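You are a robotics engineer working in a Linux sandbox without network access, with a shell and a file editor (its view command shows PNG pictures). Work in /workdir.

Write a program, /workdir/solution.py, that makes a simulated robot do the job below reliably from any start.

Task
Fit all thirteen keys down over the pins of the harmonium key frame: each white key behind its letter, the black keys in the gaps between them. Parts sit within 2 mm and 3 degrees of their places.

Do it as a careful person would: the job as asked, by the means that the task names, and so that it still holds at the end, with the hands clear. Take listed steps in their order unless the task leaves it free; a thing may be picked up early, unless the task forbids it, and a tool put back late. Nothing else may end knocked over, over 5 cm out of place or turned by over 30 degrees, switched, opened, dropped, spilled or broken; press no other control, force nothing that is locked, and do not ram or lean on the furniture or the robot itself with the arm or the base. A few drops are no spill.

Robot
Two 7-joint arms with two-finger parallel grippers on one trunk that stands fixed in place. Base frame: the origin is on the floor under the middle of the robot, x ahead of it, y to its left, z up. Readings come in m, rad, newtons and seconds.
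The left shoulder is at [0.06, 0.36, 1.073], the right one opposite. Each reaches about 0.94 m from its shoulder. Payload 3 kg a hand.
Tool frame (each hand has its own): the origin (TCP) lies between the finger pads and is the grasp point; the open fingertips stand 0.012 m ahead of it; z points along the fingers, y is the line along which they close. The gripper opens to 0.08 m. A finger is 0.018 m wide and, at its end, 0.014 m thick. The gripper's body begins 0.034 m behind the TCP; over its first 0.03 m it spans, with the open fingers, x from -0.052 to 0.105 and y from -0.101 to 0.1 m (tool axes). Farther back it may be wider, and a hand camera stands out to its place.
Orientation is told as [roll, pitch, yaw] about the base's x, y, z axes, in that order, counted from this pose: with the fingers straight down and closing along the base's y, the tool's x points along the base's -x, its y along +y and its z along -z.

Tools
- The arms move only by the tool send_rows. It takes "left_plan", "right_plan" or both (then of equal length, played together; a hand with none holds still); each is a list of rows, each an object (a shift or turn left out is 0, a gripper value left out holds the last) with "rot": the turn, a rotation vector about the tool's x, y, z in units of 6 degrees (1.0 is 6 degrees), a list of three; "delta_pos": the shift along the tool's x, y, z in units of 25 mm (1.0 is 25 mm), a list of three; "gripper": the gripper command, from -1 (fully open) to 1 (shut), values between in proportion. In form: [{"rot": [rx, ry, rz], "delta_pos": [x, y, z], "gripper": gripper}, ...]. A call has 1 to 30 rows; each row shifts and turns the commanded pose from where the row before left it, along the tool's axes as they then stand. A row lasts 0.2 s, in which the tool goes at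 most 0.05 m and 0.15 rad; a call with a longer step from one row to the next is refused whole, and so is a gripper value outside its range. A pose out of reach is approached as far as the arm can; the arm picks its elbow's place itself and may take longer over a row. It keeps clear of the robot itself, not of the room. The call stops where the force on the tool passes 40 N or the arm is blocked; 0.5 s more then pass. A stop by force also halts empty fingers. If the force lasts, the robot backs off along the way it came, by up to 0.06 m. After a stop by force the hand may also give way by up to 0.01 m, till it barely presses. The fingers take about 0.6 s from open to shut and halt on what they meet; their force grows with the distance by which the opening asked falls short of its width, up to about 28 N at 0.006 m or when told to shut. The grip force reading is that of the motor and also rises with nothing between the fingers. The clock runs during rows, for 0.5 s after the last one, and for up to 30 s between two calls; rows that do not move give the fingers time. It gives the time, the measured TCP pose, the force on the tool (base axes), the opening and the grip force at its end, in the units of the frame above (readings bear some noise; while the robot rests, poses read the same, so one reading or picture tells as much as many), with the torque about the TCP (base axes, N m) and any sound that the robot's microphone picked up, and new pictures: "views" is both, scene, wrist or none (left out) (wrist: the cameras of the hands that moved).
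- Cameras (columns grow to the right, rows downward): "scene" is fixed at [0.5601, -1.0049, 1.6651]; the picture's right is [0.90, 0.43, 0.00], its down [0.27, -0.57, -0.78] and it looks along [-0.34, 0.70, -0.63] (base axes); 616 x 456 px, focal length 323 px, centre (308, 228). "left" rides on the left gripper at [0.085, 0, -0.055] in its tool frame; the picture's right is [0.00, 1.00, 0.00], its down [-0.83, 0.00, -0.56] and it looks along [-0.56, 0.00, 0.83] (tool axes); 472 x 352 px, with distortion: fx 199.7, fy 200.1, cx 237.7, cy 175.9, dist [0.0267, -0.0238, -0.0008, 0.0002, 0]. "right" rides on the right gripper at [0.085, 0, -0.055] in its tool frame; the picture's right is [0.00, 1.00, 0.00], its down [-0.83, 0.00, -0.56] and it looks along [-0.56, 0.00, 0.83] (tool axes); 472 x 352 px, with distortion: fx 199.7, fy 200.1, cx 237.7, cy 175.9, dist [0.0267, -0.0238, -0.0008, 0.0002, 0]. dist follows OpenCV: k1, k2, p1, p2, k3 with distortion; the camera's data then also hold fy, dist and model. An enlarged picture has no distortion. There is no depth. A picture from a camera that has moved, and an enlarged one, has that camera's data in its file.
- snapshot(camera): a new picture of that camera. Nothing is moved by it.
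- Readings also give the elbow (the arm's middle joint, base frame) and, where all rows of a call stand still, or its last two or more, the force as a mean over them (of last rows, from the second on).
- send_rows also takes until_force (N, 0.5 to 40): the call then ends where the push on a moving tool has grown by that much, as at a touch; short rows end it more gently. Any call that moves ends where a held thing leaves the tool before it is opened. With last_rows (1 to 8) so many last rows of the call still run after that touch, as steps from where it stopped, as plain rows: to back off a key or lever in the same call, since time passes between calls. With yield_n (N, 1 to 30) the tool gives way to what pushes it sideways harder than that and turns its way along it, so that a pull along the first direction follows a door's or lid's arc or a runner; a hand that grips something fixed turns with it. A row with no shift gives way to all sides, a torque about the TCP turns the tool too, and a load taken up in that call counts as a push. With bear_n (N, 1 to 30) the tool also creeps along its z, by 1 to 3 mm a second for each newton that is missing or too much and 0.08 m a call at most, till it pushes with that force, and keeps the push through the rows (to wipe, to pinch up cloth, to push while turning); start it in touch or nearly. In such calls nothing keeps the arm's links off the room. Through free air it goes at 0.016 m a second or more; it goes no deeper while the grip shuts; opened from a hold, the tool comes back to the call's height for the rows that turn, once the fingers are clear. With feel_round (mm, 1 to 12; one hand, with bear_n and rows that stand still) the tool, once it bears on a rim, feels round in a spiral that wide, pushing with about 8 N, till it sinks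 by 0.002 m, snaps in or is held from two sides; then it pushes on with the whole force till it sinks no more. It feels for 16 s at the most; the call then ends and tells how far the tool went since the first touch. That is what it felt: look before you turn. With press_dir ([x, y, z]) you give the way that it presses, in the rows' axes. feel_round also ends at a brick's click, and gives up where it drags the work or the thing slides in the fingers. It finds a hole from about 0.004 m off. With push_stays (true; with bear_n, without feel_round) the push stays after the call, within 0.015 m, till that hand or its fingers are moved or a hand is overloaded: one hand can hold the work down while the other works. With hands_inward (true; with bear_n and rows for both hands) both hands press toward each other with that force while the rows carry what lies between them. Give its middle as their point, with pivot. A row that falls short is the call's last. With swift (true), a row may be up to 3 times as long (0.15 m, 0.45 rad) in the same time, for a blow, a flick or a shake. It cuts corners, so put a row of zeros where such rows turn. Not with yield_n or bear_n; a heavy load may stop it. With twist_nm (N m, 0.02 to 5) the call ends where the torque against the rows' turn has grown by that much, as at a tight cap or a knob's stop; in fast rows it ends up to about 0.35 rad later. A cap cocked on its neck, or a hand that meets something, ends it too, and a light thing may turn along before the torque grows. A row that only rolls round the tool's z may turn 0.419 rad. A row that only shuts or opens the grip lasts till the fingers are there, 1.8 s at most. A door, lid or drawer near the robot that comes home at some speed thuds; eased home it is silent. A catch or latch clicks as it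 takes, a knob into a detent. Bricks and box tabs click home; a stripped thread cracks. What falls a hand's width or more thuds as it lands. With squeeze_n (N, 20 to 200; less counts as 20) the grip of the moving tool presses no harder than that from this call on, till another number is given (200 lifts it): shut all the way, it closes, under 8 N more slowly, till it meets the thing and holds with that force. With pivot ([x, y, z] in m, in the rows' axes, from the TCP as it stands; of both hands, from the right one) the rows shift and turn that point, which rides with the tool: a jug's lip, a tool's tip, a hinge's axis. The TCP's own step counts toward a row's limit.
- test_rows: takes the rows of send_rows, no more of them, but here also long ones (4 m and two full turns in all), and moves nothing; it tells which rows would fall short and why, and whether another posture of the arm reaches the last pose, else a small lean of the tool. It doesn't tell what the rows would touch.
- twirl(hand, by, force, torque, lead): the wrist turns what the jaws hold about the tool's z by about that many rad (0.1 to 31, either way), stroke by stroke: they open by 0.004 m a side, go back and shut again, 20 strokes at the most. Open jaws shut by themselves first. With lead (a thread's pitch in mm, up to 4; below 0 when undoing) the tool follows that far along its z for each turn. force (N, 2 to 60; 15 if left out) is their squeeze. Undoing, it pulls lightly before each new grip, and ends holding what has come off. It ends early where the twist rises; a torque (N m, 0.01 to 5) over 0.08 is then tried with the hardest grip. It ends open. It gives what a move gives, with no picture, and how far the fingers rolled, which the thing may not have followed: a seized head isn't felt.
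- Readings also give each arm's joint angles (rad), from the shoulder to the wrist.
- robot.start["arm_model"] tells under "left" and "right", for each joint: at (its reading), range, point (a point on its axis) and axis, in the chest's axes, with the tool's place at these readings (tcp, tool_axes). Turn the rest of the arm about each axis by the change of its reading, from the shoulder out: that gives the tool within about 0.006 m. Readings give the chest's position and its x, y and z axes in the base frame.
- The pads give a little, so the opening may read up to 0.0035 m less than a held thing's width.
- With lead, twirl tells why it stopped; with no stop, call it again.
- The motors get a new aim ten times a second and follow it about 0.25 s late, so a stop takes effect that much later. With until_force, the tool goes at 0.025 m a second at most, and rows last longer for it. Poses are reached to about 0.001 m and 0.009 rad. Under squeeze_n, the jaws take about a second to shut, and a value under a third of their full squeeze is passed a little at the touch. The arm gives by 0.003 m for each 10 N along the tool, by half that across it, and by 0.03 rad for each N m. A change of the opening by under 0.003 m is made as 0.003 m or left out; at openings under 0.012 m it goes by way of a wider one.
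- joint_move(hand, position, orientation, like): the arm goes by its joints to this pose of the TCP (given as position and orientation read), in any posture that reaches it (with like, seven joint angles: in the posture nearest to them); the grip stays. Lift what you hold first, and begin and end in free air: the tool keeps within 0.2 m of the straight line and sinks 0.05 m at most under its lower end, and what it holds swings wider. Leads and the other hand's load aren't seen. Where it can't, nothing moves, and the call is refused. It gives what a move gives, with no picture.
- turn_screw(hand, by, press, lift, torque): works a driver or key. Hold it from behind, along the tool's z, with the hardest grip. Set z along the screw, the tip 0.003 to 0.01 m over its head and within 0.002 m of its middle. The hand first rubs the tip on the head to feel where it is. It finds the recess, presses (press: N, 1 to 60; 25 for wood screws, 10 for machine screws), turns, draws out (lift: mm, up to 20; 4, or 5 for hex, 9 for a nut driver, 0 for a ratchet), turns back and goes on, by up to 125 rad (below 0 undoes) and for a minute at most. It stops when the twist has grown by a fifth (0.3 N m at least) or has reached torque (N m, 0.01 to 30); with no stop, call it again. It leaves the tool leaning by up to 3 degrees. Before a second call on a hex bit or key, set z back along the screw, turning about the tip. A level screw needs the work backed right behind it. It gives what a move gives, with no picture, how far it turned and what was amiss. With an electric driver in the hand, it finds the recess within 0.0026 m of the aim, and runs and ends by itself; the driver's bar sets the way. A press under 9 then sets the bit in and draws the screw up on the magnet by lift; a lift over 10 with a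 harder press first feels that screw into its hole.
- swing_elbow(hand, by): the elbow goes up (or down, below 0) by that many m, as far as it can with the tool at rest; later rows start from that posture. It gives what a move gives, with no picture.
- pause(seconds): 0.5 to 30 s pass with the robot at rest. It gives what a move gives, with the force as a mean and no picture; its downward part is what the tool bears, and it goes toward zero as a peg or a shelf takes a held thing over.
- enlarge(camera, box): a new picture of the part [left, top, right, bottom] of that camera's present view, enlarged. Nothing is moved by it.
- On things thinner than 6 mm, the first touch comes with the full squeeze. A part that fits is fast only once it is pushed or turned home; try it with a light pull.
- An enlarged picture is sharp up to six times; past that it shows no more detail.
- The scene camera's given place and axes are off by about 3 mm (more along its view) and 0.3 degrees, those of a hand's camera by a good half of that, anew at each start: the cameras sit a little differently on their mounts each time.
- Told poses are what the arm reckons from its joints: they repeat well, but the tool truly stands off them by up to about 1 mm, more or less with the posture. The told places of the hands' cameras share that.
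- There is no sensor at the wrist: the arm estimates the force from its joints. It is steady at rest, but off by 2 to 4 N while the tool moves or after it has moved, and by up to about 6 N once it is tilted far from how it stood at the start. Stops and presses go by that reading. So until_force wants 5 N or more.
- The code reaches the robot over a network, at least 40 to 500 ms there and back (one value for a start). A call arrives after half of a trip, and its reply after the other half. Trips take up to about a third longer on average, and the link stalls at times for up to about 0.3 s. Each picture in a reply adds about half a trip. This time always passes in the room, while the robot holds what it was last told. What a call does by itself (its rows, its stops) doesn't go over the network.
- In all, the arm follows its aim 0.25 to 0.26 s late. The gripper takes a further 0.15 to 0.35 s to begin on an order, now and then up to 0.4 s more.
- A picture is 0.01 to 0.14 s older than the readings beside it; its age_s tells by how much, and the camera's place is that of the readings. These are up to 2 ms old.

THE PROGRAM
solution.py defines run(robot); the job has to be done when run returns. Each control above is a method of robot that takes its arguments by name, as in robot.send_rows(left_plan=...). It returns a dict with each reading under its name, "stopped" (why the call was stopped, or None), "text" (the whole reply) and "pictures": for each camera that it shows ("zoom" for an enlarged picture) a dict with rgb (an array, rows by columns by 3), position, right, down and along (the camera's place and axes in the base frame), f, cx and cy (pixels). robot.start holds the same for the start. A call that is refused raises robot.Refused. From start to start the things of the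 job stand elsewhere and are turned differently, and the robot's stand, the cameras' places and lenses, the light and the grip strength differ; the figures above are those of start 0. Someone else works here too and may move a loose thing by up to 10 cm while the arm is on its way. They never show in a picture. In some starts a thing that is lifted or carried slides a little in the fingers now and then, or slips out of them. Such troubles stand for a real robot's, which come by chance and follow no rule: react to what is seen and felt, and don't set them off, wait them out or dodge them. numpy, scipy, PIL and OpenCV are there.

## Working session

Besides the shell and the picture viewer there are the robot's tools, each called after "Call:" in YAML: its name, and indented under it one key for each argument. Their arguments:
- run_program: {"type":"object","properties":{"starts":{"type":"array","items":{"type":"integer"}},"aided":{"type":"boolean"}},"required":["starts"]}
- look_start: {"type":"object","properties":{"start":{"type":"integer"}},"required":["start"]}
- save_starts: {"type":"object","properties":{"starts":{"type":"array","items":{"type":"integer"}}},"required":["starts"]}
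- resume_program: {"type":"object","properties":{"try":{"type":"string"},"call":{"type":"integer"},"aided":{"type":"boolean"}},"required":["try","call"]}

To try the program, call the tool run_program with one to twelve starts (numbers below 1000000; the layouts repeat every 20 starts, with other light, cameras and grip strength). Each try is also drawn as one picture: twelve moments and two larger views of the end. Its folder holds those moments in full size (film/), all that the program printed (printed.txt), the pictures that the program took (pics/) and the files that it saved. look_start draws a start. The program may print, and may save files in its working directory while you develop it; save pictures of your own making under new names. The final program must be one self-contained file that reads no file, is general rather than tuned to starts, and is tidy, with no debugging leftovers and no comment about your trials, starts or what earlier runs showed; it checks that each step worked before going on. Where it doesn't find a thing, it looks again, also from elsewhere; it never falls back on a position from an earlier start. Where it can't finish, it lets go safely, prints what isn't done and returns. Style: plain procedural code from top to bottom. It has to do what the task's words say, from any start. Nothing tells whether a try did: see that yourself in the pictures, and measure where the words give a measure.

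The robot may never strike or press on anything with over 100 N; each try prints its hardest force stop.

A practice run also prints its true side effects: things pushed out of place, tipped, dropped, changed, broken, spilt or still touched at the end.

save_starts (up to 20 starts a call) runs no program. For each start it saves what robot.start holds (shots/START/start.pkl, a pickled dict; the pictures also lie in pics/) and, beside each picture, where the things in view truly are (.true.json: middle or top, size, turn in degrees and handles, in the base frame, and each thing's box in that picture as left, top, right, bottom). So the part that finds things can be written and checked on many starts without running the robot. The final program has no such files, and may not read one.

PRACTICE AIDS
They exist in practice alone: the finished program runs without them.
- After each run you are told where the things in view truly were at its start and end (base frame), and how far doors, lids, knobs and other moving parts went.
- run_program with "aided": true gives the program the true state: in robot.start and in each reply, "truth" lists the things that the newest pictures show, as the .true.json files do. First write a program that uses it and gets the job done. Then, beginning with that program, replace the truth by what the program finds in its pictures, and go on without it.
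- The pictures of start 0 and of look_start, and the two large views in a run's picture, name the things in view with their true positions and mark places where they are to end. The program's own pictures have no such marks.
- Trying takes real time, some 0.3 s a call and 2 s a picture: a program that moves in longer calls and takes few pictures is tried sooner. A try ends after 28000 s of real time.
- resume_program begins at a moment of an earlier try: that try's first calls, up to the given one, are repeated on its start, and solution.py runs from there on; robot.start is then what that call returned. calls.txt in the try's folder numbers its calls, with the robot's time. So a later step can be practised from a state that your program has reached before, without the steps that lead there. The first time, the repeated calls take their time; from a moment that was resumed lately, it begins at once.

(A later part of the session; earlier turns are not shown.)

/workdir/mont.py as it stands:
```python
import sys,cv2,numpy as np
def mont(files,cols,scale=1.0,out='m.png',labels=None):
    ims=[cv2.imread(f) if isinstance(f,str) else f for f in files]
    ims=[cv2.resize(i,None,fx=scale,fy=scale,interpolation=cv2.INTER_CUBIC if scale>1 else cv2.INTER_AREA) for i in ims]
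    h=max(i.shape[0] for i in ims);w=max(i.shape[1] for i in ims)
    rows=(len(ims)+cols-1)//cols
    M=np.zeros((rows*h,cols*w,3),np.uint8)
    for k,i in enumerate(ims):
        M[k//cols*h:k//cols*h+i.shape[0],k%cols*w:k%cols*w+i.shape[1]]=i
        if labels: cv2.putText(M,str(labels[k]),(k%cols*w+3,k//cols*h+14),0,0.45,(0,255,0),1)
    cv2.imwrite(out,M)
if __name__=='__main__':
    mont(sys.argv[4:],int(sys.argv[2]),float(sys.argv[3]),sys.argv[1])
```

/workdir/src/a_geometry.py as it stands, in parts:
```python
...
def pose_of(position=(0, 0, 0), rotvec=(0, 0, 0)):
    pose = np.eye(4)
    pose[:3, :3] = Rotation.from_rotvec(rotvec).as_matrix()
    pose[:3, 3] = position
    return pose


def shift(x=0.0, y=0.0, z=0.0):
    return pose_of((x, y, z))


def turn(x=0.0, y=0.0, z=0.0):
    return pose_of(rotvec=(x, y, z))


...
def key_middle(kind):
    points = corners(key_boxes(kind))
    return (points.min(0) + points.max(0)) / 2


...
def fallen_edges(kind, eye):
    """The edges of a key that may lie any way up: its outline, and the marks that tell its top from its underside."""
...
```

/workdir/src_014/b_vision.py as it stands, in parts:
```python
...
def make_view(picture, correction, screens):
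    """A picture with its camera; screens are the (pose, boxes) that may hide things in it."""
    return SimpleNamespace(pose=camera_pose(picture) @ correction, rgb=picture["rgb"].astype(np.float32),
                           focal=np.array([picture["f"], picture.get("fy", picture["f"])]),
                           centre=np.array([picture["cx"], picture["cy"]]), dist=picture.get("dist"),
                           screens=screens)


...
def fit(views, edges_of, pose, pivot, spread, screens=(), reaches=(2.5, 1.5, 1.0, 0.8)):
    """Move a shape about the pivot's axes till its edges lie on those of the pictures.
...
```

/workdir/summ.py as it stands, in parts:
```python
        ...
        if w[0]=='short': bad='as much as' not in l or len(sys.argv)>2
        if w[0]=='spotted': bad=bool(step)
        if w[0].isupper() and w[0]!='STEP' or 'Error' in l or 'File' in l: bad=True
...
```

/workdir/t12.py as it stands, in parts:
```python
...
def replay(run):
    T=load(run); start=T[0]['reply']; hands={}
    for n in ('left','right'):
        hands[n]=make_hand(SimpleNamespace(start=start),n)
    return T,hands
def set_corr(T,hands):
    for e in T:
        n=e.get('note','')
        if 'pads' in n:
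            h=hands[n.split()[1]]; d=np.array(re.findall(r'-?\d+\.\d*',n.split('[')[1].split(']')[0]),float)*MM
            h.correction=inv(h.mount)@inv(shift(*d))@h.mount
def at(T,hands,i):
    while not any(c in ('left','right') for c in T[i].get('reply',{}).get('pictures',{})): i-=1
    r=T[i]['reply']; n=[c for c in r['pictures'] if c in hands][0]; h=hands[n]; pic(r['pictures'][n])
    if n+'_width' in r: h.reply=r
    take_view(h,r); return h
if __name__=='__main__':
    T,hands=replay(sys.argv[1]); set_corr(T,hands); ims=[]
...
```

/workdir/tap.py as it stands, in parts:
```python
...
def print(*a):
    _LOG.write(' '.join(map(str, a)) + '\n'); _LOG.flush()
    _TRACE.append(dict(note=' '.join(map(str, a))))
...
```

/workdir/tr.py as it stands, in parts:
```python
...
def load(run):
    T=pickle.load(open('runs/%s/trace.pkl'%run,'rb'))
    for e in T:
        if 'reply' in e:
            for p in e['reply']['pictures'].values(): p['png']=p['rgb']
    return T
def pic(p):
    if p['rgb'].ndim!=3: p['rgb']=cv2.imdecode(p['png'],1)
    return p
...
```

Call:
run_program:
  starts: [0,21,44]
  aided: true

```text
start 0: the program ran to its end; ended at 11831 s after 3359 calls; force stops 0; side effects: none; picture: runs/016_start0/film.png
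truly, at the start (base frame, m): harmonium key frame middle [0.598, -0.044, 0.826], turned -92.0 degrees; white low c key middle [0.626, -0.298, 0.81], turned -90.0 degrees; black key middle [0.713, 0.146, 0.816], turned -92.0 degrees; white d key middle [0.591, -0.456, 0.81], turned -90.0 degrees; black key middle [0.649, -0.251, 0.816], turned -91.0 degrees; white e key middle [0.637, 0.308, 0.81], turned -89.0 degrees; white f key middle [0.697, 0.408, 0.81], turned -77.0 degrees; black key middle [0.645, 0.343, 0.816], turned -90.0 degrees; white g key middle [0.612, 0.106, 0.81], turned -90.0 degrees; black key middle [0.587, -0.394, 0.816], turned -102.0 degrees; white a key middle [0.602, -0.204, 0.81], turned -94.0 degrees; black key middle [0.639, 0.245, 0.816], turned -75.0 degrees; white b key middle [0.627, -0.341, 0.81], turned -90.0 degrees; white high c key middle [0.666, 0.185, 0.81], turned -92.0 degrees; lighter trigger middle [0.775, -0.352, 0.83], slid to -0.0 (shut 0.0, open 0.003); long gas lighter middle [0.775, -0.384, 0.812], turned -90.0 degrees
truly, at the end (base frame, m): 
truly, parts that move: lighter trigger slides from 0 (shut) to 3 (open) mm: -0 at the start, -0 to -0 on the way, -0 at the end; music box lid turns from 0 (shut) to 100 (open) degrees: -0 at the start, -0 to -0 on the way, -0 at the end; typewriter stop key slides from 0 (shut) to 12 (open) mm: -0 at the start, -0 to -0 on the way, -0 at the end; typewriter comma key slides from 0 (shut) to 12 (open) mm: -0 at the start, -0 to -0 on the way, -0 at the end; typewriter space bar slides from 0 (shut) to 10 (open) mm: -0 at the start, -0 to -0 on the way, -0 at the end; typewriter M key slides from 0 (shut) to 12 (open) mm: -0 at the start, -0 to -0 on the way, -0 at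 the end

start 21: the program ran to its end; ended at 1205 s after 461 calls; force stops 0; side effects: none; picture: runs/016_start21/film.png
truly, at the start (base frame, m): harmonium key frame middle [0.603, 0.006, 0.826], turned -86.0 degrees; white low c key middle [0.614, -0.243, 0.81], turned -94.0 degrees; black key middle [0.651, 0.199, 0.816], turned -90.0 degrees; white d key middle [0.597, -0.424, 0.81], turned -93.0 degrees; black key middle [0.649, -0.201, 0.816], turned -91.0 degrees; white e key middle [0.675, 0.352, 0.81], turned -94.0 degrees; white f key middle [0.703, 0.443, 0.81], turned -92.0 degrees; black key middle [0.62, 0.403, 0.816], turned -91.0 degrees; white g key middle [0.681, 0.153, 0.81], turned -92.0 degrees; black key middle [0.645, -0.37, 0.816], turned -89.0 degrees; white a key middle [0.628, -0.155, 0.81], turned -92.0 degrees; black key middle [0.644, 0.302, 0.816], turned -89.0 degrees; white b key middle [0.646, -0.301, 0.81], turned -95.0 degrees; white high c key middle [0.614, 0.243, 0.81], turned -91.0 degrees; lighter trigger middle [0.775, -0.302, 0.83], slid to -0.0 (shut 0.0, open 0.003); long gas lighter middle [0.775, -0.334, 0.812], turned -90.0 degrees
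truly, at the end (base frame, m): harmonium key frame middle [0.603, 0.005, 0.826], turned -86.0 degrees; white low c key middle [0.605, 0.088, 0.837], turned -86.0 degrees; black key middle [0.631, 0.081, 0.843], turned -86.0 degrees; white d key middle [0.607, 0.064, 0.837], turned -86.0 degrees; black key middle [0.639, -0.016, 0.843], turned -86.0 degrees; white e key middle [0.609, 0.041, 0.837], turned -86.0 degrees; white f key middle [0.61, 0.018, 0.837], turned -86.0 degrees; black key middle [0.637, 0.011, 0.843], turned -86.0 degrees; white g key middle [0.612, -0.006, 0.837], turned -86.0 degrees; black key middle [0.64, -0.042, 0.843], turned -86.0 degrees; white a key middle [0.614, -0.029, 0.837], turned -86.0 degrees; black key middle [0.633, 0.052, 0.843], turned -86.0 degrees; white b key middle [0.616, -0.053, 0.837], turned -86.0 degrees; white high c key middle [0.617, -0.076, 0.837], turned -86.0 degrees; lighter trigger middle [0.775, -0.302, 0.83], slid to -0.0 (shut 0.0, open 0.003)
truly, parts that move: lighter trigger slides from 0 (shut) to 3 (open) mm: -0 at the start, -0 to -0 on the way, -0 at the end; music box lid turns from 0 (shut) to 100 (open) degrees: -0 at the start, -0 to -0 on the way, -0 at the end; typewriter stop key slides from 0 (shut) to 12 (open) mm: -0 at the start, -0 to -0 on the way, -0 at the end; typewriter comma key slides from 0 (shut) to 12 (open) mm: -0 at the start, -0 to -0 on the way, -0 at the end; typewriter space bar slides from 0 (shut) to 10 (open) mm: -0 at the start, -0 to -0 on the way, -0 at the end; typewriter M key slides from 0 (shut) to 12 (open) mm: -0 at the start, -0 to -0 on the way, -0 at the end; music box crank turns from 0 (shut) to 360 (open) degrees: -0 at the start, -0 to -0 on the way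, -0 at the end; typewriter X key slides from 0 (shut) to 12 (open) mm: -0 at the start, -0 to -0 on the way, -0 at the end

start 44: the program ran to its end; ended at 1001 s after 445 calls; force stops 1, the hardest at 114 N; side effects: none; picture: runs/016_start44/film.png
truly, at the start (base frame, m): harmonium key frame middle [0.655, 0.007, 0.826], turned -88.0 degrees; white low c key middle [0.697, -0.248, 0.81], turned -85.0 degrees; black key middle [0.78, 0.199, 0.816], turned -84.0 degrees; white d key middle [0.654, -0.398, 0.81], turned -98.0 degrees; black key middle [0.669, -0.203, 0.816], turned -87.0 degrees; white e key middle [0.675, 0.345, 0.81], turned -81.0 degrees; white f key middle [0.78, 0.469, 0.81], turned -117.0 degrees; black key middle [0.695, 0.393, 0.816], turned -90.0 degrees; white g key middle [0.707, 0.153, 0.81], turned -90.0 degrees; black key middle [0.698, -0.351, 0.816], turned -90.0 degrees; white a key middle [0.692, -0.148, 0.81], turned -93.0 degrees; black key middle [0.675, 0.282, 0.816], turned -92.0 degrees; white b key middle [0.657, -0.31, 0.81], turned -85.0 degrees; white high c key middle [0.695, 0.244, 0.81], turned -91.0 degrees; music box lid middle [0.917, 0.045, 0.882], turned to -0.0 degrees (shut 0.0, open 100.0); walnut music box middle [0.92, 0.045, 0.837], turned -90.0 degrees
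truly, at the end (base frame, m): harmonium key frame middle [0.655, 0.007, 0.826], turned -88.0 degrees; white low c key middle [0.66, 0.09, 0.837], turned -88.0 degrees; black key middle [0.687, 0.053, 0.843], turned -88.0 degrees; white d key middle [0.661, 0.066, 0.837], turned -88.0 degrees; black key middle [0.69, -0.043, 0.843], turned -88.0 degrees; white e key middle [0.662, 0.043, 0.837], turned -88.0 degrees; white f key middle [0.662, 0.02, 0.837], turned -88.0 degrees; black key middle [0.686, 0.082, 0.843], turned -88.0 degrees; white g key middle [0.664, -0.004, 0.837], turned -88.0 degrees; black key middle [0.69, -0.015, 0.843], turned -88.0 degrees; white a key middle [0.665, -0.027, 0.837], turned -88.0 degrees; black key middle [0.688, 0.012, 0.843], turned -88.0 degrees; white b key middle [0.666, -0.051, 0.837], turned -88.0 degrees; white high c key middle [0.666, -0.074, 0.837], turned -88.0 degrees
truly, parts that move: music box lid turns from 0 (shut) to 100 (open) degrees: -0 at the start, -0 to -0 on the way, -0 at the end; lighter trigger slides from 0 (shut) to 3 (open) mm: -0 at the start, -0 to -0 on the way, -0 at the end; typewriter stop key slides from 0 (shut) to 12 (open) mm: -0 at the start, -0 to -0 on the way, -0 at the end; typewriter comma key slides from 0 (shut) to 12 (open) mm: -0 at the start, -0 to -0 on the way, -0 at the end; typewriter space bar slides from 0 (shut) to 10 (open) mm: -0 at the start, -0 to -0 on the way, -0 at the end; typewriter M key slides from 0 (shut) to 12 (open) mm: -0 at the start, -0 to -0 on the way, -0 at the end; music box crank turns from 0 (shut) to 360 (open) degrees: -0 at the start, -0 to -0 on the way, -0 at the end; typewriter C key slides from 0 (shut) to 12 (open) mm: -0 at the start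, -0 to -0 on the way, -0 at the end
```

```bash
cd /workdir; sed -i "s/if w\[0\]=='spotted': bad=bool(step)/if w[0] in('spotted','fallen'): bad=bool(step)\n        if w[0]=='check': bad=float(w[-1])<0.75/" summ.py && N=60 python3 summ.py 016 | cut -c1-130
```

```text
== 016_start0 47 steps Not fitted: A, G#, A#
  STEP A A right None q 0 t 38.1
FORCED DROP
  SLIPPED OUT [ 0.589 -0.205 0.899]
    fallen A 0.93
  spotted A [ 0.614 -0.168 0.81 ] 0 roll 179 pitch 0 fails 0
  STEP high C high C left None q 0 t 56.8
    plan x 62 gap 0.2 margin 8
  STEP G G left None q 0 t 173.9
FORCED DROP
  SLIPPED OUT [0.599 0.108 0.899]
  spotted G [0.608 0.115 0.81 ] -5 roll 0 pitch 0 fails 0
  STEP F F left None q 0 t 237.9
FORCED DROP
  SLIPPED OUT [0.684 0.41 0.898]
    fallen F 0.8
  spotted F [0.673 0.459 0.811] 29 roll -90 pitch 0 fails 0
  STEP G G left None q 0 t 290.1
FORCED DROP
  SLIPPED OUT [0.596 0.118 0.899]
  spotted G [0.606 0.125 0.81 ] -3 roll 0 pitch 0 fails 0
  STEP F F left None q 3 t 426.5
  STEP A A right None q 2 t 482.7
    plan x 82 gap -5.7 margin 4
      short right row 4 (right hand): F changed by as muc [ 0.3 -0.3 -26.7 2. -1.6 2.1] [-2.7, 1.1, 0.5]
      short right row 3 (right hand): F changed by as muc [ 0.1 -0.2 -26.6 2. -1.6 2.1] [-2.6, 1.1, 0.5]
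    fallen A 0.95
  spotted A [ 0.614 -0.168 0.811] 0 roll -179 pitch 0 fails 1
  STEP A A right None q 2 t 530.3
    plan x 82 gap -5.7 margin 4
      short right row 4 (right hand): F changed by as muc [ -0.3 -0.3 -26.6 -2. 1.8 4.3] [-1.1, 1.7, 2.1]
      short right row 3 (right hand): F changed by as muc [ -0.3 0. -26.7 -2. 1.8 4.3] [-2.1, 1.9, 1.4]
    fallen A 0.95
  spotted A [ 0.614 -0.168 0.811] 0 roll 179 pitch 0 fails 2
  STEP A A right None q 2 t 568.1
    plan x 106 gap -7.4 margin 8
      short right row 4 (right hand): F changed by as muc [ -0. 0.8 -26.4 2. -1.2 -5. ] [-1.8, 2.5, 1.5]
      short right row 3 (right hand): F changed by as muc [ 0.1 1. -26.4 2. -3.2 -5. ] [-1.9, 2.6, 1.9]
    fallen A 0.95
  spotted A [ 0.614 -0.168 0.811] 0 roll -179 pitch 0 fails 3
  STEP A A right None q 2 t 605.0
    plan x 62 gap -5.5 margin 4
      short right row 4 (right hand): F changed by as muc [ -0.3 0.2 -26.9 3. -0.7 -4.7] [-2.4, 1.5, 0.4]
      short right row 3 (right hand): F changed by as muc [ -0.3 -0.1 -26.9 3. -1.7 -4.7] [-2.4, 1.4, 0.0]
    fallen A 0.94
  spotted A [ 0.614 -0.168 0.81 ] 0 roll 180 pitch 0 fails 4
  STEP A A right None q 2 t 642.6
    plan x 106 gap -7.4 margin 8
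      short right row 4 (right hand): F changed by as muc [ 0.2 0.1 -26.5 -0. -1.8 -2.7] [-1.4, 2.2, -0.1]
      short right row 3 (right hand): F changed by as muc [ -0.2 0.5 -26.6 -0. -1.8 -2.7] [-1.1, 2.9, 0.0]
    fallen A 0.9
  spotted A [ 0.614 -0.168 0.81 ] 0 roll -179 pitch 0 fails 5
  STEP black F# right None q 0 t 702.8
FORCED DROP
  SLIPPED OUT [ 0.632 -0.251 0.911]
    fallen black 0.89
  spotted black [ 0.638 -0.287 0.807] 3 roll 88 pitch 0 fails 0
  STEP black D# left None q 0 t 740.9
FORCED DROP
  SLIPPED OUT [0.695 0.147 0.91 ]
    fallen black 0.85 ...1463 more
== 016_start21 22 steps All thirteen keys are fitted.
  pads left [ 1.8 0.25 -0.09] 0.74
  STEP B B right None q 0 t 93.8
FORCED DROP
  SLIPPED OUT [ 0.634 -0.306 0.9 ]
    fallen B 0.86
  spotted B [ 0.631 -0.361 0.811] -4 roll -180 pitch 0 fails 0
  STEP G G left None q 0 t 60.3
FORCED DROP
  SLIPPED OUT [0.648 0.156 0.899]
    check high C [-0.1 0.7 -0.7 4.7 1.7 8.1] 0.74
    check black [ 0.6 2.1 0.5 2.2 -0.1 -16.2] 0.33
    fallen G 0.73
  spotted G [0.7 0.2 0.81] 3 roll -179 pitch 0 fails 0
    fallen black 0.67
    fallen black 0.66
    fallen black 0.78
  spotted black [0.654 0.224 0.817] -1 roll -31 pitch 0 fails 0
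  STEP low C low C right None q 0 t 390.9
FORCED DROP
  SLIPPED OUT [ 0.641 -0.242 0.9 ]
    fallen low C 0.8
  spotted low C [ 0.606 -0.313 0.813] -7 roll -88 pitch 0 fails 0
  STEP low C low C right None q 3 t 425.0
FORCED DROP
  SLIPPED OUT [ 0.594 -0.312 0.892]
    fallen low C 0.87
  spotted low C [ 0.605 -0.244 0.81 ] -14 roll -180 pitch 0 fails 0
  STEP low C low C right None q 2 t 473.4
FORCED DROP
  SLIPPED OUT [ 0.591 -0.246 0.9 ]
    check black [ -0.7 4. -1.1 2.9 2.8 -19.1] 0.33
    fallen low C 0.87
  spotted low C [ 0.618 -0.194 0.812] -13 roll -90 pitch 0 fails 0
    fallen black 0.78
  spotted black [ 0.658 -0.176 0.807] -13 roll -90 pitch 0 fails 0
  STEP high C None left [0.605 0.354] q 0 t 355.9
    held [ -2.3 -0.1 1.6 0. -23.7 0. ] [0.82, 0.95] 0.022
  STEP G None left [0.604 0.169] q 2 t 606.7
FORCED DROP
  SLIPPED OUT [0.743 0.2 0.899]
    check black [ 0.2 4.2 -0.4 1.2 20.8 -31. ] 0.26
  spotted black [0.653 0.214 0.817] -1 roll 0 pitch 0 fails 0
    fallen G 0.71
  spotted G [0.715 0.144 0.809] -14 roll 90 pitch -2 fails 0
  STEP G G left None q 1 t 641.8
    plan x 106 gap 1.6 margin 8
  STEP low C None right [ 0.604 -0.251] q 3 t 711.9
FORCED DROP
  SLIPPED OUT [ 0.552 -0.179 0.901]
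  spotted low C [ 0.613 -0.214 0.811] -17 roll 0 pitch 0 fails 0
  STEP B None right [ 0.604 -0.321] q 2 t 811.2
      short right row 8 (right hand): F changed by as muc [-0.3 -0.2 0. 0. 1.9 3. ] [0.6, -0.7, 0.9]
  STEP B B right None q 2 t 839.9
    confirm B [ 0.7 -3.2 -2.4 0.2 2.9 -1.9] 0.84 162.4
  STEP black G# right None q 3 t 1079.8
    held [ 0.4 -0.2 -0.6 0. 17.4 -0. ] [0.86, 0.86] 0.0312
    held [ 5.8 -0.2 -2.5 0. -20. -0. ] [0.82, 0.97] 0.0108 ...35 more
== 016_start44 22 steps All thirteen keys are fitted.
  STEP high C high C left None q 0 t 157.7
FORCED DROP
  SLIPPED OUT [0.703 0.243 0.899]
    fallen high C 0.83
  spotted high C [0.695 0.218 0.812] -3 roll 90 pitch 0 fails 0
  STEP F F left None q 0 t 186.9
FORCED DROP
  SLIPPED OUT [0.771 0.479 0.899]
  spotted F [0.779 0.481 0.811] -11 roll 0 pitch 0 fails 0
  STEP F F left None q 0 t 236.0
FORCED DROP
  SLIPPED OUT [0.768 0.49 0.899]
  spotted F [0.757 0.389 0.811] -12 roll 0 pitch 0 fails 0
  STEP E E left None q 0 t 298.2
    held sharp [-0.7 0.1 3.5 -0. 7. 0.8] [0.53, 0.97] 0.0123
  STEP low C low C right None q 0 t 367.6
FORCED DROP
  SLIPPED OUT [ 0.683 -0.244 0.899]
  spotted low C [ 0.682 -0.287 0.81 ] -1 roll 0 pitch 0 fails 0
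  STEP low C low C right None q 0 t 398.0
FORCED DROP
  SLIPPED OUT [ 0.669 -0.282 0.899]
  spotted low C [ 0.671 -0.283 0.81 ] 15 roll 0 pitch 0 fails 0
  STEP low C low C right None q 0 t 427.7
FORCED DROP
  SLIPPED OUT [ 0.658 -0.281 0.899]
    check black [-1.6 0.6 -0.1 1.5 0.8 -7.8] 0.39
    fallen black 0.86
  spotted black [ 0.706 -0.389 0.806] 14 roll 89 pitch 0 fails 0
    fallen low C 0.83
  spotted low C [ 0.676 -0.351 0.812] 5 roll -90 pitch 0 fails 0
  STEP high C high C left None q 1 t 336.4
    confirm high C [ 0. 0.9 -0.1 0. -0.3 -2.2] 0.81 11.7
  STEP low C low C right None q 3 t 529.0
    held [ 0.7 -0.1 -0.1 0. -10.5 0. ] [0.69, 0.66] 0.0196
FORCED DROP
  SLIPPED OUT [ 0.644 -0.354 0.892]
    fallen low C 0.85
  spotted low C [ 0.679 -0.35 0.815] 4 roll -133 pitch 0 fails 0
  STEP low C None right [ 0.656 -0.313] q 3 t 582.6
      short right row 1 (right hand): F passed its limit [-1.8 -0.3 -4.5 0. -3.1 0.5] [-0.1, 2.2, 3.4]
  BAD GRIP 0.0
    check black [ 0.2 0.2 -4.4 0.7 -62. -0.2] 0.7
    fallen low C 0.82
  spotted low C [ 0.684 -0.343 0.812] 0 roll -91 pitch 0 fails 1
  STEP low C low C right None q 3 t 615.9
  STEP black C# left None q 0 t 689.7
      short left row 4 (left hand): the held thing left the tool; the comman [-0.2 0.1 1.9 1.6 -0.5 1. ] [-0.7, 0.6, -1.1]
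  SLIPPED OUT [0.658 0.283 0.909]
    check black [ -1.4 4.1 -1. 0.4 -0.9 -27.8] 0.32
  spotted black [0.691 0.383 0.816] -11 roll 0 pitch 0 fails 0
    fallen black 0.93
  spotted black [0.674 0.261 0.806] -2 roll 89 pitch 0 fails 0
  STEP black A# right None q 0 t 716.0
    held [-2. -0. -1. 0. 22.4 0. ] [0.76, 0.8] 0.0109
  STEP black F# left None q 1 t 848.3
  STEP black G# right None q 1 t 900.1
    held [-1. -0.1 -1.2 0. 20.7 -0. ] [0.72, 0.75] 0.0109 ...36 more
```

```bash
cd /workdir && grep -vE "^    (check|frame|at|held|seated)" runs/016_start0/log.txt | sed -n '85,400p' | grep -E "STEP|spotted|[A-Z]{4}" | cut -c1-100 | head -70; grep -c POSTURE runs/016_start0/log.txt
```

```text
  spotted A [ 0.614 -0.168  0.811] 0 roll -179 pitch 0 fails 3
STEP A A right None q 2 t 605.0
  spotted A [ 0.614 -0.168  0.81 ] 0 roll 180 pitch 0 fails 4
STEP A A right None q 2 t 642.6
  spotted A [ 0.614 -0.168  0.81 ] 0 roll -179 pitch 0 fails 5
STEP black C# left None q 0 t 509.7
STEP black F# right None q 0 t 702.8
FORCED DROP
  SLIPPED OUT [ 0.632 -0.251  0.911]
  spotted black [ 0.638 -0.287  0.807] 3 roll 88 pitch 0 fails 0
STEP black D# left None q 0 t 740.9
FORCED DROP
  SLIPPED OUT [0.695 0.147 0.91 ]
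  spotted black [0.722 0.168 0.806] -15 roll -92 pitch 0 fails 0
STEP black F# right None q 0 t 786.6
FORCED DROP
  SLIPPED OUT [ 0.57  -0.391  0.911]
  spotted black [ 0.576 -0.417  0.807] 12 roll 89 pitch 0 fails 0
STEP black D# left None q 0 t 831.8
STEP A A right None q 2 t 873.0
STEP black F# right None q 1 t 1505.8
  BAD GRIP 0.0106
  POSTURE right [0.791, -0.749, -0.892, 2.491, -0.597, 1.241, 0.265]
  spotted A [ 0.663 -0.165  0.816] -180 roll -175 pitch -4 fails 0
STEP A None right [ 0.599 -0.202] q 2 t 1844.0
  spotted A [ 0.459 -0.009  0.808] -90 roll -11 pitch 0 fails 0
STEP A A right None q 0 t 2124.0
  POSTURE right [0.918, -0.869, -0.972, 2.475, -0.709, 1.328, 0.363]
14
```

```bash
cd /workdir && python3 tr.py 016_start44 "passed its limit" 9 5 | cut -c1-220
```

```text
469     fallen low C 0.85
470   spotted low C [ 0.679 -0.35   0.815] 4 roll -133 pitch 0 fails 0
471 STEP low C None right [ 0.656 -0.313] q 3 t 582.6
472    t 599.6 [0.666, -0.3511, 0.8809] 0.028 []
473     confirm low C [-0.3 -0.  -0.4 -0.3  0.1  1.2] 0.93 21.0
474     plan x 28 gap 9.2 margin 22
475    t 601.1 [0.6126, -0.356, 0.8661] 0.042 []
476    t 603.2 [0.6127, -0.3557, 0.8309] 0.042 []
477    t 604.3 [0.614, -0.356, 0.8349] 0.0 []
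        TRUTH white low c key [0.684, -0.345, 0.811] -88.0 90
        TRUTH black key [0.706, -0.393, 0.806] 112.0 90
478       short right stopped in row 1 (right hand): the force on the tool passed its limit  [-1.8 -0.3 -4.5  0.  -3.1  0.5] [-0.1, 2.2, 3.4]
480   BAD GRIP 0.0
481    t 606.4 [0.614, -0.3561, 0.835] 0.0412 []
482    t 607.6 [0.6138, -0.3558, 0.8853] 0.0412 []
```

View /workdir/v/a.png

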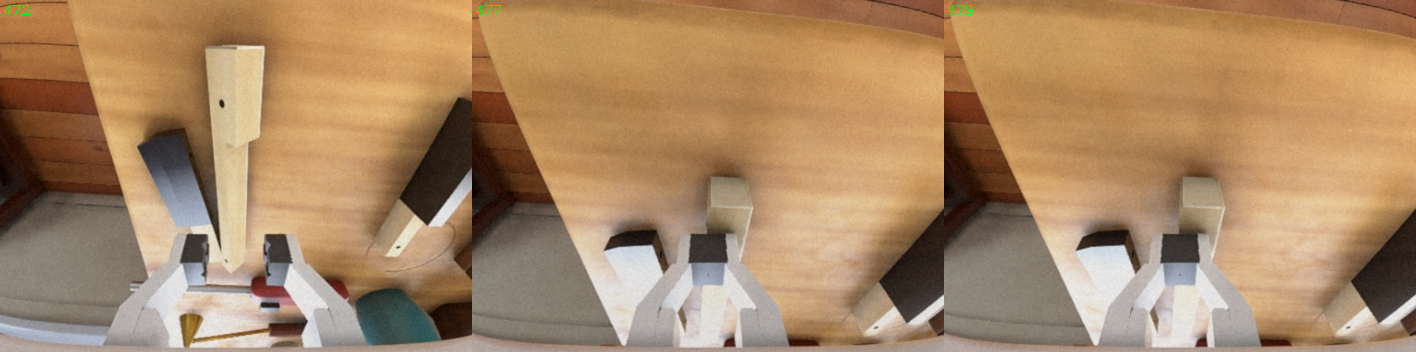

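```bash
cd /workdir && grep -n -E "STEP|spotted|BAD|short|confirm" runs/016_start0/log.txt | tail -n 75 | cut -c1-120 | awk 'NR<=40 || NR>68'; python3 tr.py 016_start0 "plan x 82 gap -5.7" 2 1 >/dev/null
```

```text
611:  spotted A [ 0.503 -0.022  0.838] -92 roll -89 pitch -1 fails 0
612:STEP A None right [0.579 0.113] q 3 t 3142.2
613:    confirm A [ 5.7 -0.8  0.  -0.1  5.3 -4.7] 0.56 39.5
615:  BAD GRIP 0.0
622:  spotted A [ 0.504 -0.022  0.84 ] -92 roll 86 pitch 1 fails 1
623:STEP A None right [0.579 0.113] q 1 t 3285.9
624:    confirm A [ 6.1  0.2  1.8  0.4 -2.4  1.5] 0.64 37.5
626:  BAD GRIP 0.0
662:  spotted A [ 0.455 -0.017  0.813] -91 roll 97 pitch 2 fails 1
663:STEP A A right None q 1 t 3713.2
664:    confirm A [ 4.9  6.9  0.5  0.5  3.9 -2.2] 0.54 18.0
739:  spotted A [ 0.504 -0.022  0.84 ] -92 roll 85 pitch 1 fails 2
740:STEP A None right [0.579 0.113] q 1 t 4399.6
741:    confirm A [ 6.1  0.2  1.1  0.4 -3.5  0.3] 0.62 37.8
743:  BAD GRIP 0.0
782:  spotted A [ 0.668 -0.165  0.811] 180 roll 180 pitch 0 fails 1
783:STEP A None right [ 0.599 -0.202] q 2 t 4817.5
784:    confirm A [ 7.7  1.9 -0.3 -0.  -1.4  1.6] 0.48 21.8
819:  spotted A [ 0.657 -0.642  0.851] 90 roll -149 pitch 0 fails 0
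820:STEP A A right None q 2 t 5047.6
821:    confirm A [ -5.9   5.5  -0.5  -0.3  -8.9 -12.3] 0.25 56.7
860:  spotted A [ 0.661 -0.165  0.811] 180 roll 180 pitch 0 fails 2
861:STEP A None right [ 0.599 -0.202] q 2 t 5300.8
862:    confirm A [-3.4  1.9 -0.9 -0.   2.2  1.4] 0.55 22.4
864:      short right stopped in row 7 (right hand): the force on the tool changed by as muc [  0.6   1.  -17.5   6.9  2
865:      short right stopped in row 3 (right hand): the force on the tool changed by as muc [  0.9   0.6 -18.7  -3.    
959:  spotted A [ 0.433 -0.373  0.846] 90 roll -102 pitch 2 fails 0
960:STEP A A right None q 3 t 5801.2
961:    confirm A [ 7.2 -2.1  7.5 -0.1  5.9 -0.3] 0.42 45.2
1001:  spotted A [ 0.609 -0.168  0.83 ] -180 roll -98 pitch -13 fails 0
1002:STEP A None right [ 0.599 -0.202] q 3 t 6061.8
1003:    confirm A [ 0.1 -3.5  3.9 11.2 43.8 14.4] 0.5 55.7
1057:  spotted A [ 0.455 -0.024  0.813] -91 roll 97 pitch 3 fails 2
1058:STEP A A right None q 1 t 6346.3
1059:    confirm A [ 5.6  2.6  1.6  0.5 11.7 -4.4] 0.52 11.3
1063:  spotted A [ 0.503 -0.021  0.837] -91 roll -92 pitch 0 fails 3
1064:STEP A None right [0.579 0.113] q 3 t 6484.1
1065:    confirm A [ 6.2 -1.  -0.3  0.1  7.4 -3.9] 0.6 37.6
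1067:  BAD GRIP 0.0
1102:  spotted A [ 0.456 -0.03   0.81 ] -90 roll -81 pitch 1 fails 3
1527:    confirm A [-1.9  2.1 -1.5 -0.   1.3 -0.7] 0.57 21.6
1529:      short right stopped in row 5 (right hand): the force on the tool changed by as muc [  0.4  -1.  -23.4   3.   
1530:      short right stopped in row 3 (right hand): the force on the tool changed by as muc [  0.4  -0.5 -23.9   5.   
1642:  spotted A [ 0.656 -0.693  0.852] 90 roll 94 pitch 0 fails 0
1643:STEP A A right None q 1 t 10917.4
1644:    confirm A [ -0.6  -2.1  -1.8  -0.7 -17.1   3.8] 0.44 50.2
1645:      short right None [33.5 29.8  0.4 -3.   2.   4. ] [-2.6, 3.1, -0.2]
```

View /workdir/v/a.png

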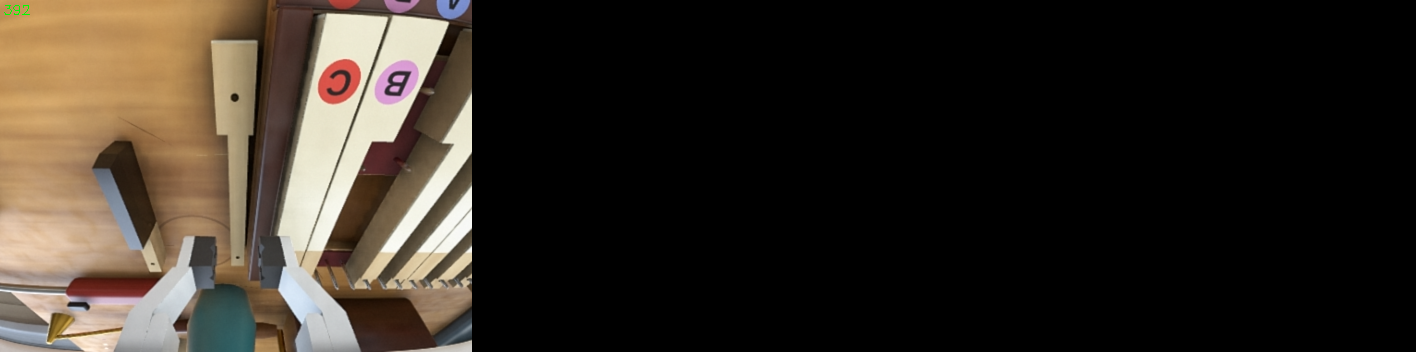

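```bash
cd /workdir && grep -B1 -E "spotted A" runs/016_start0/log.txt | grep fallen | awk '{print $NF}' | tr '\n' ' '; echo; for s in 21 44; do N=200 python3 summ.py 016 | awk "/== 016_start$s/{f=1;n=0} /==/&&!/start$s/{f=0} f{n++; if(n>59)print}" | cut -c1-120; done; grep -h -E "helper|confirm.* 1[56][0-9]\.[0-9]$" runs/016_start[24]*/log.txt | cut -c1-75 | head -24
```

```text
0.93 0.95 0.95 0.95 0.94 0.9 0.69 0.7 0.64 0.66 0.65 0.66 0.64 0.77 0.63 0.74 0.75 0.67 0.63 0.66 0.67 0.63 0.66 0.63 0.72 0.63 0.62 0.66 0.77 0.63 
    helper 0.0126 [-0.2, -5.4, 2.0] [0.621, 0.644, -0.12, 1.805, 2.032, 1.3
    confirm G [-0.3 -0.7 -1.7 -0.   4.8 -7.3] 0.95 155.8
    helper 0.02 [0.2, -0.6, 0.2] [0.304, 0.782, 0.405, 1.621, 1.861, 0.979,
    confirm B [ 0.7 -3.2 -2.4  0.2  2.9 -1.9] 0.84 162.4
    helper 0.012 [0.7, -2.2, 0.6] [0.272, 0.787, 0.443, 1.609, 1.831, 0.951
    confirm B [-0.9 -2.3  3.  -0.   2.7 -5.2] 0.99 161.5
    helper 0.0122 [-0.6, -1.1, 0.3] [0.412, 0.744, 0.229, 1.639, 1.916, 1.0
    confirm black [ 5.7 -0.  -0.6 -0.2  1.6 -6.3] 0.89 154.2
    helper 0.0224 [-0.6, 2.7, 2.6] [0.538, 0.792, -0.031, 1.543, 1.957, 1.2
    confirm high C [-0.8  1.5  0.8 -0.   2.6 -1.1] 0.99 153.8
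    helper 0.0129 [-1.6, 1.6, 1.2] [0.569, 0.819, -0.052, 1.511, 1.974, 1.2
    helper 0.0123 [-2.1, 4.5, 3.3] [0.775, 0.878, -0.3, 1.442, 2.136, 1.281
    confirm black [ 0.4  0.8  0.9 -0.3  1.9  0.5] 0.98 156.9
    helper 0.0199 [0.3, 1.9, 1.0] [0.634, 0.827, -0.084, 1.482, 2.026, 1.19
    confirm black [ 0.8 -0.1  0.7 -1.  -0.9 -2.7] 0.91 155.6
```

```bash
cd /workdir && cat > t17.py <<'E'
from t12 import *
import pickle
def cases(run):
    T,hands=replay(run); set_corr(T,hands); out=[]
    for i,e in enumerate(T):
        n=e.get('note','')
        if 'spotted' in n and 'fallen' in T[i-1].get('note',''):
            m=re.match(r'\s*spotted (low C|high C|\w+) \[(.*)\] (\S+) roll (\S+) pitch (\S+)',n); kind=m.group(1)
            mid=np.array(m.group(2).split(),float); yaw,roll,pitch=np.radians([float(m.group(k)) for k in (3,4,5)])
            pose=pose_of(mid,(0,0,yaw))@turn(y=-pitch)@turn(x=roll)@shift(*-key_middle(kind))
            views=[];j=i;z=None
            while len(views)<3:
                j-=1; p=T[j].get('reply',{}).get('pictures',{})
                if 'zoom' in p: z=p['zoom']
                elif p:
                    h=at(T,hands,j); views.append(make_view(pic(z),h.correction,h.view.screens) if z else h.view); z=None
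            out.append((run,kind,pose,views,float(T[i-1]['note'].split()[-1])))
    return out
if __name__=='__main__':
    out=[c for r in ('016_start0','016_start21','016_start44') for c in cases(r)]
    pickle.dump(out,open('fallcases.pkl','wb'))
E
python3 t17.py; cat > t18.py <<'E'
from dev import *
import pickle
S=pickle.load(open('fallcases.pkl','rb')); C=pickle.load(open('drops.pkl','rb')); P=pickle.load(open('dropfits.pkl','rb'))
S+=[('d%d'%i,c.kind,p,c.zoom,0) for i,(c,p) in enumerate(zip(C,P)) if i not in (44,28)]
def ends(kind,eye):
    e=fallen_edges(kind,eye); return e[np.abs(e[:,3])<0.9]
R=[]
for run,kind,pose,views,q0 in S:
    p,q=fit(views,partial(fallen_edges,kind),pose,pose@shift(*key_middle(kind)),(0.01,0.01,0.01,0.3,0.1,0.1),(),(2,1.5,1,0.8))
    _,qe=fit(views,partial(ends,kind),p,p,[1e-5]*6,(),(0.8,))
    false=run=='016_start0' and kind=='A' and q0<0.85
    R.append((false,q,qe,kind,run))
for f in (True,False):
    print('FALSE' if f else 'TRUE',' '.join('%.2f/%.2f'%(q,qe) for ff,q,qe,k,r in sorted(R,key=lambda r:r[2]) if ff==f)[:420])
E
python3 t18.py
```

```text
FALSE 0.72/0.00 0.70/0.06 0.67/0.06 0.62/0.12 0.59/0.12 0.64/0.13 0.65/0.18 0.63/0.24 0.65/0.25 0.64/0.28 0.67/0.28 0.75/0.31 0.67/0.36 0.65/0.38 0.66/0.44 0.59/0.50 0.60/0.51 0.56/0.53 0.56/0.56 0.61/0.57 0.63/0.58 0.64/0.58 0.54/0.69 0.58/0.81
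TRUE 0.66/0.58 0.62/0.59 0.71/0.61 0.71/0.62 0.78/0.62 0.56/0.63 0.75/0.64 0.73/0.65 0.71/0.65 0.73/0.65 0.76/0.66 0.82/0.68 0.82/0.68 0.82/0.70 0.82/0.70 0.80/0.70 0.73/0.70 0.83/0.72 0.87/0.73 0.83/0.73 0.80/0.73 0.85/0.74 0.74/0.75 0.85/0.75 0.81/0.76 0.81/0.76 0.81/0.76 0.78/0.77 0.73/0.78 0.80/0.78 0.82/0.79 0.89/0.79 0.76/0.79 0.83/0.80 0.84/0.81 0.80/0.82 0.89/0.82 0.85/0.83 0.88/0.83 0.88/0.83 0.83/0.83 0.90/0.83 
```

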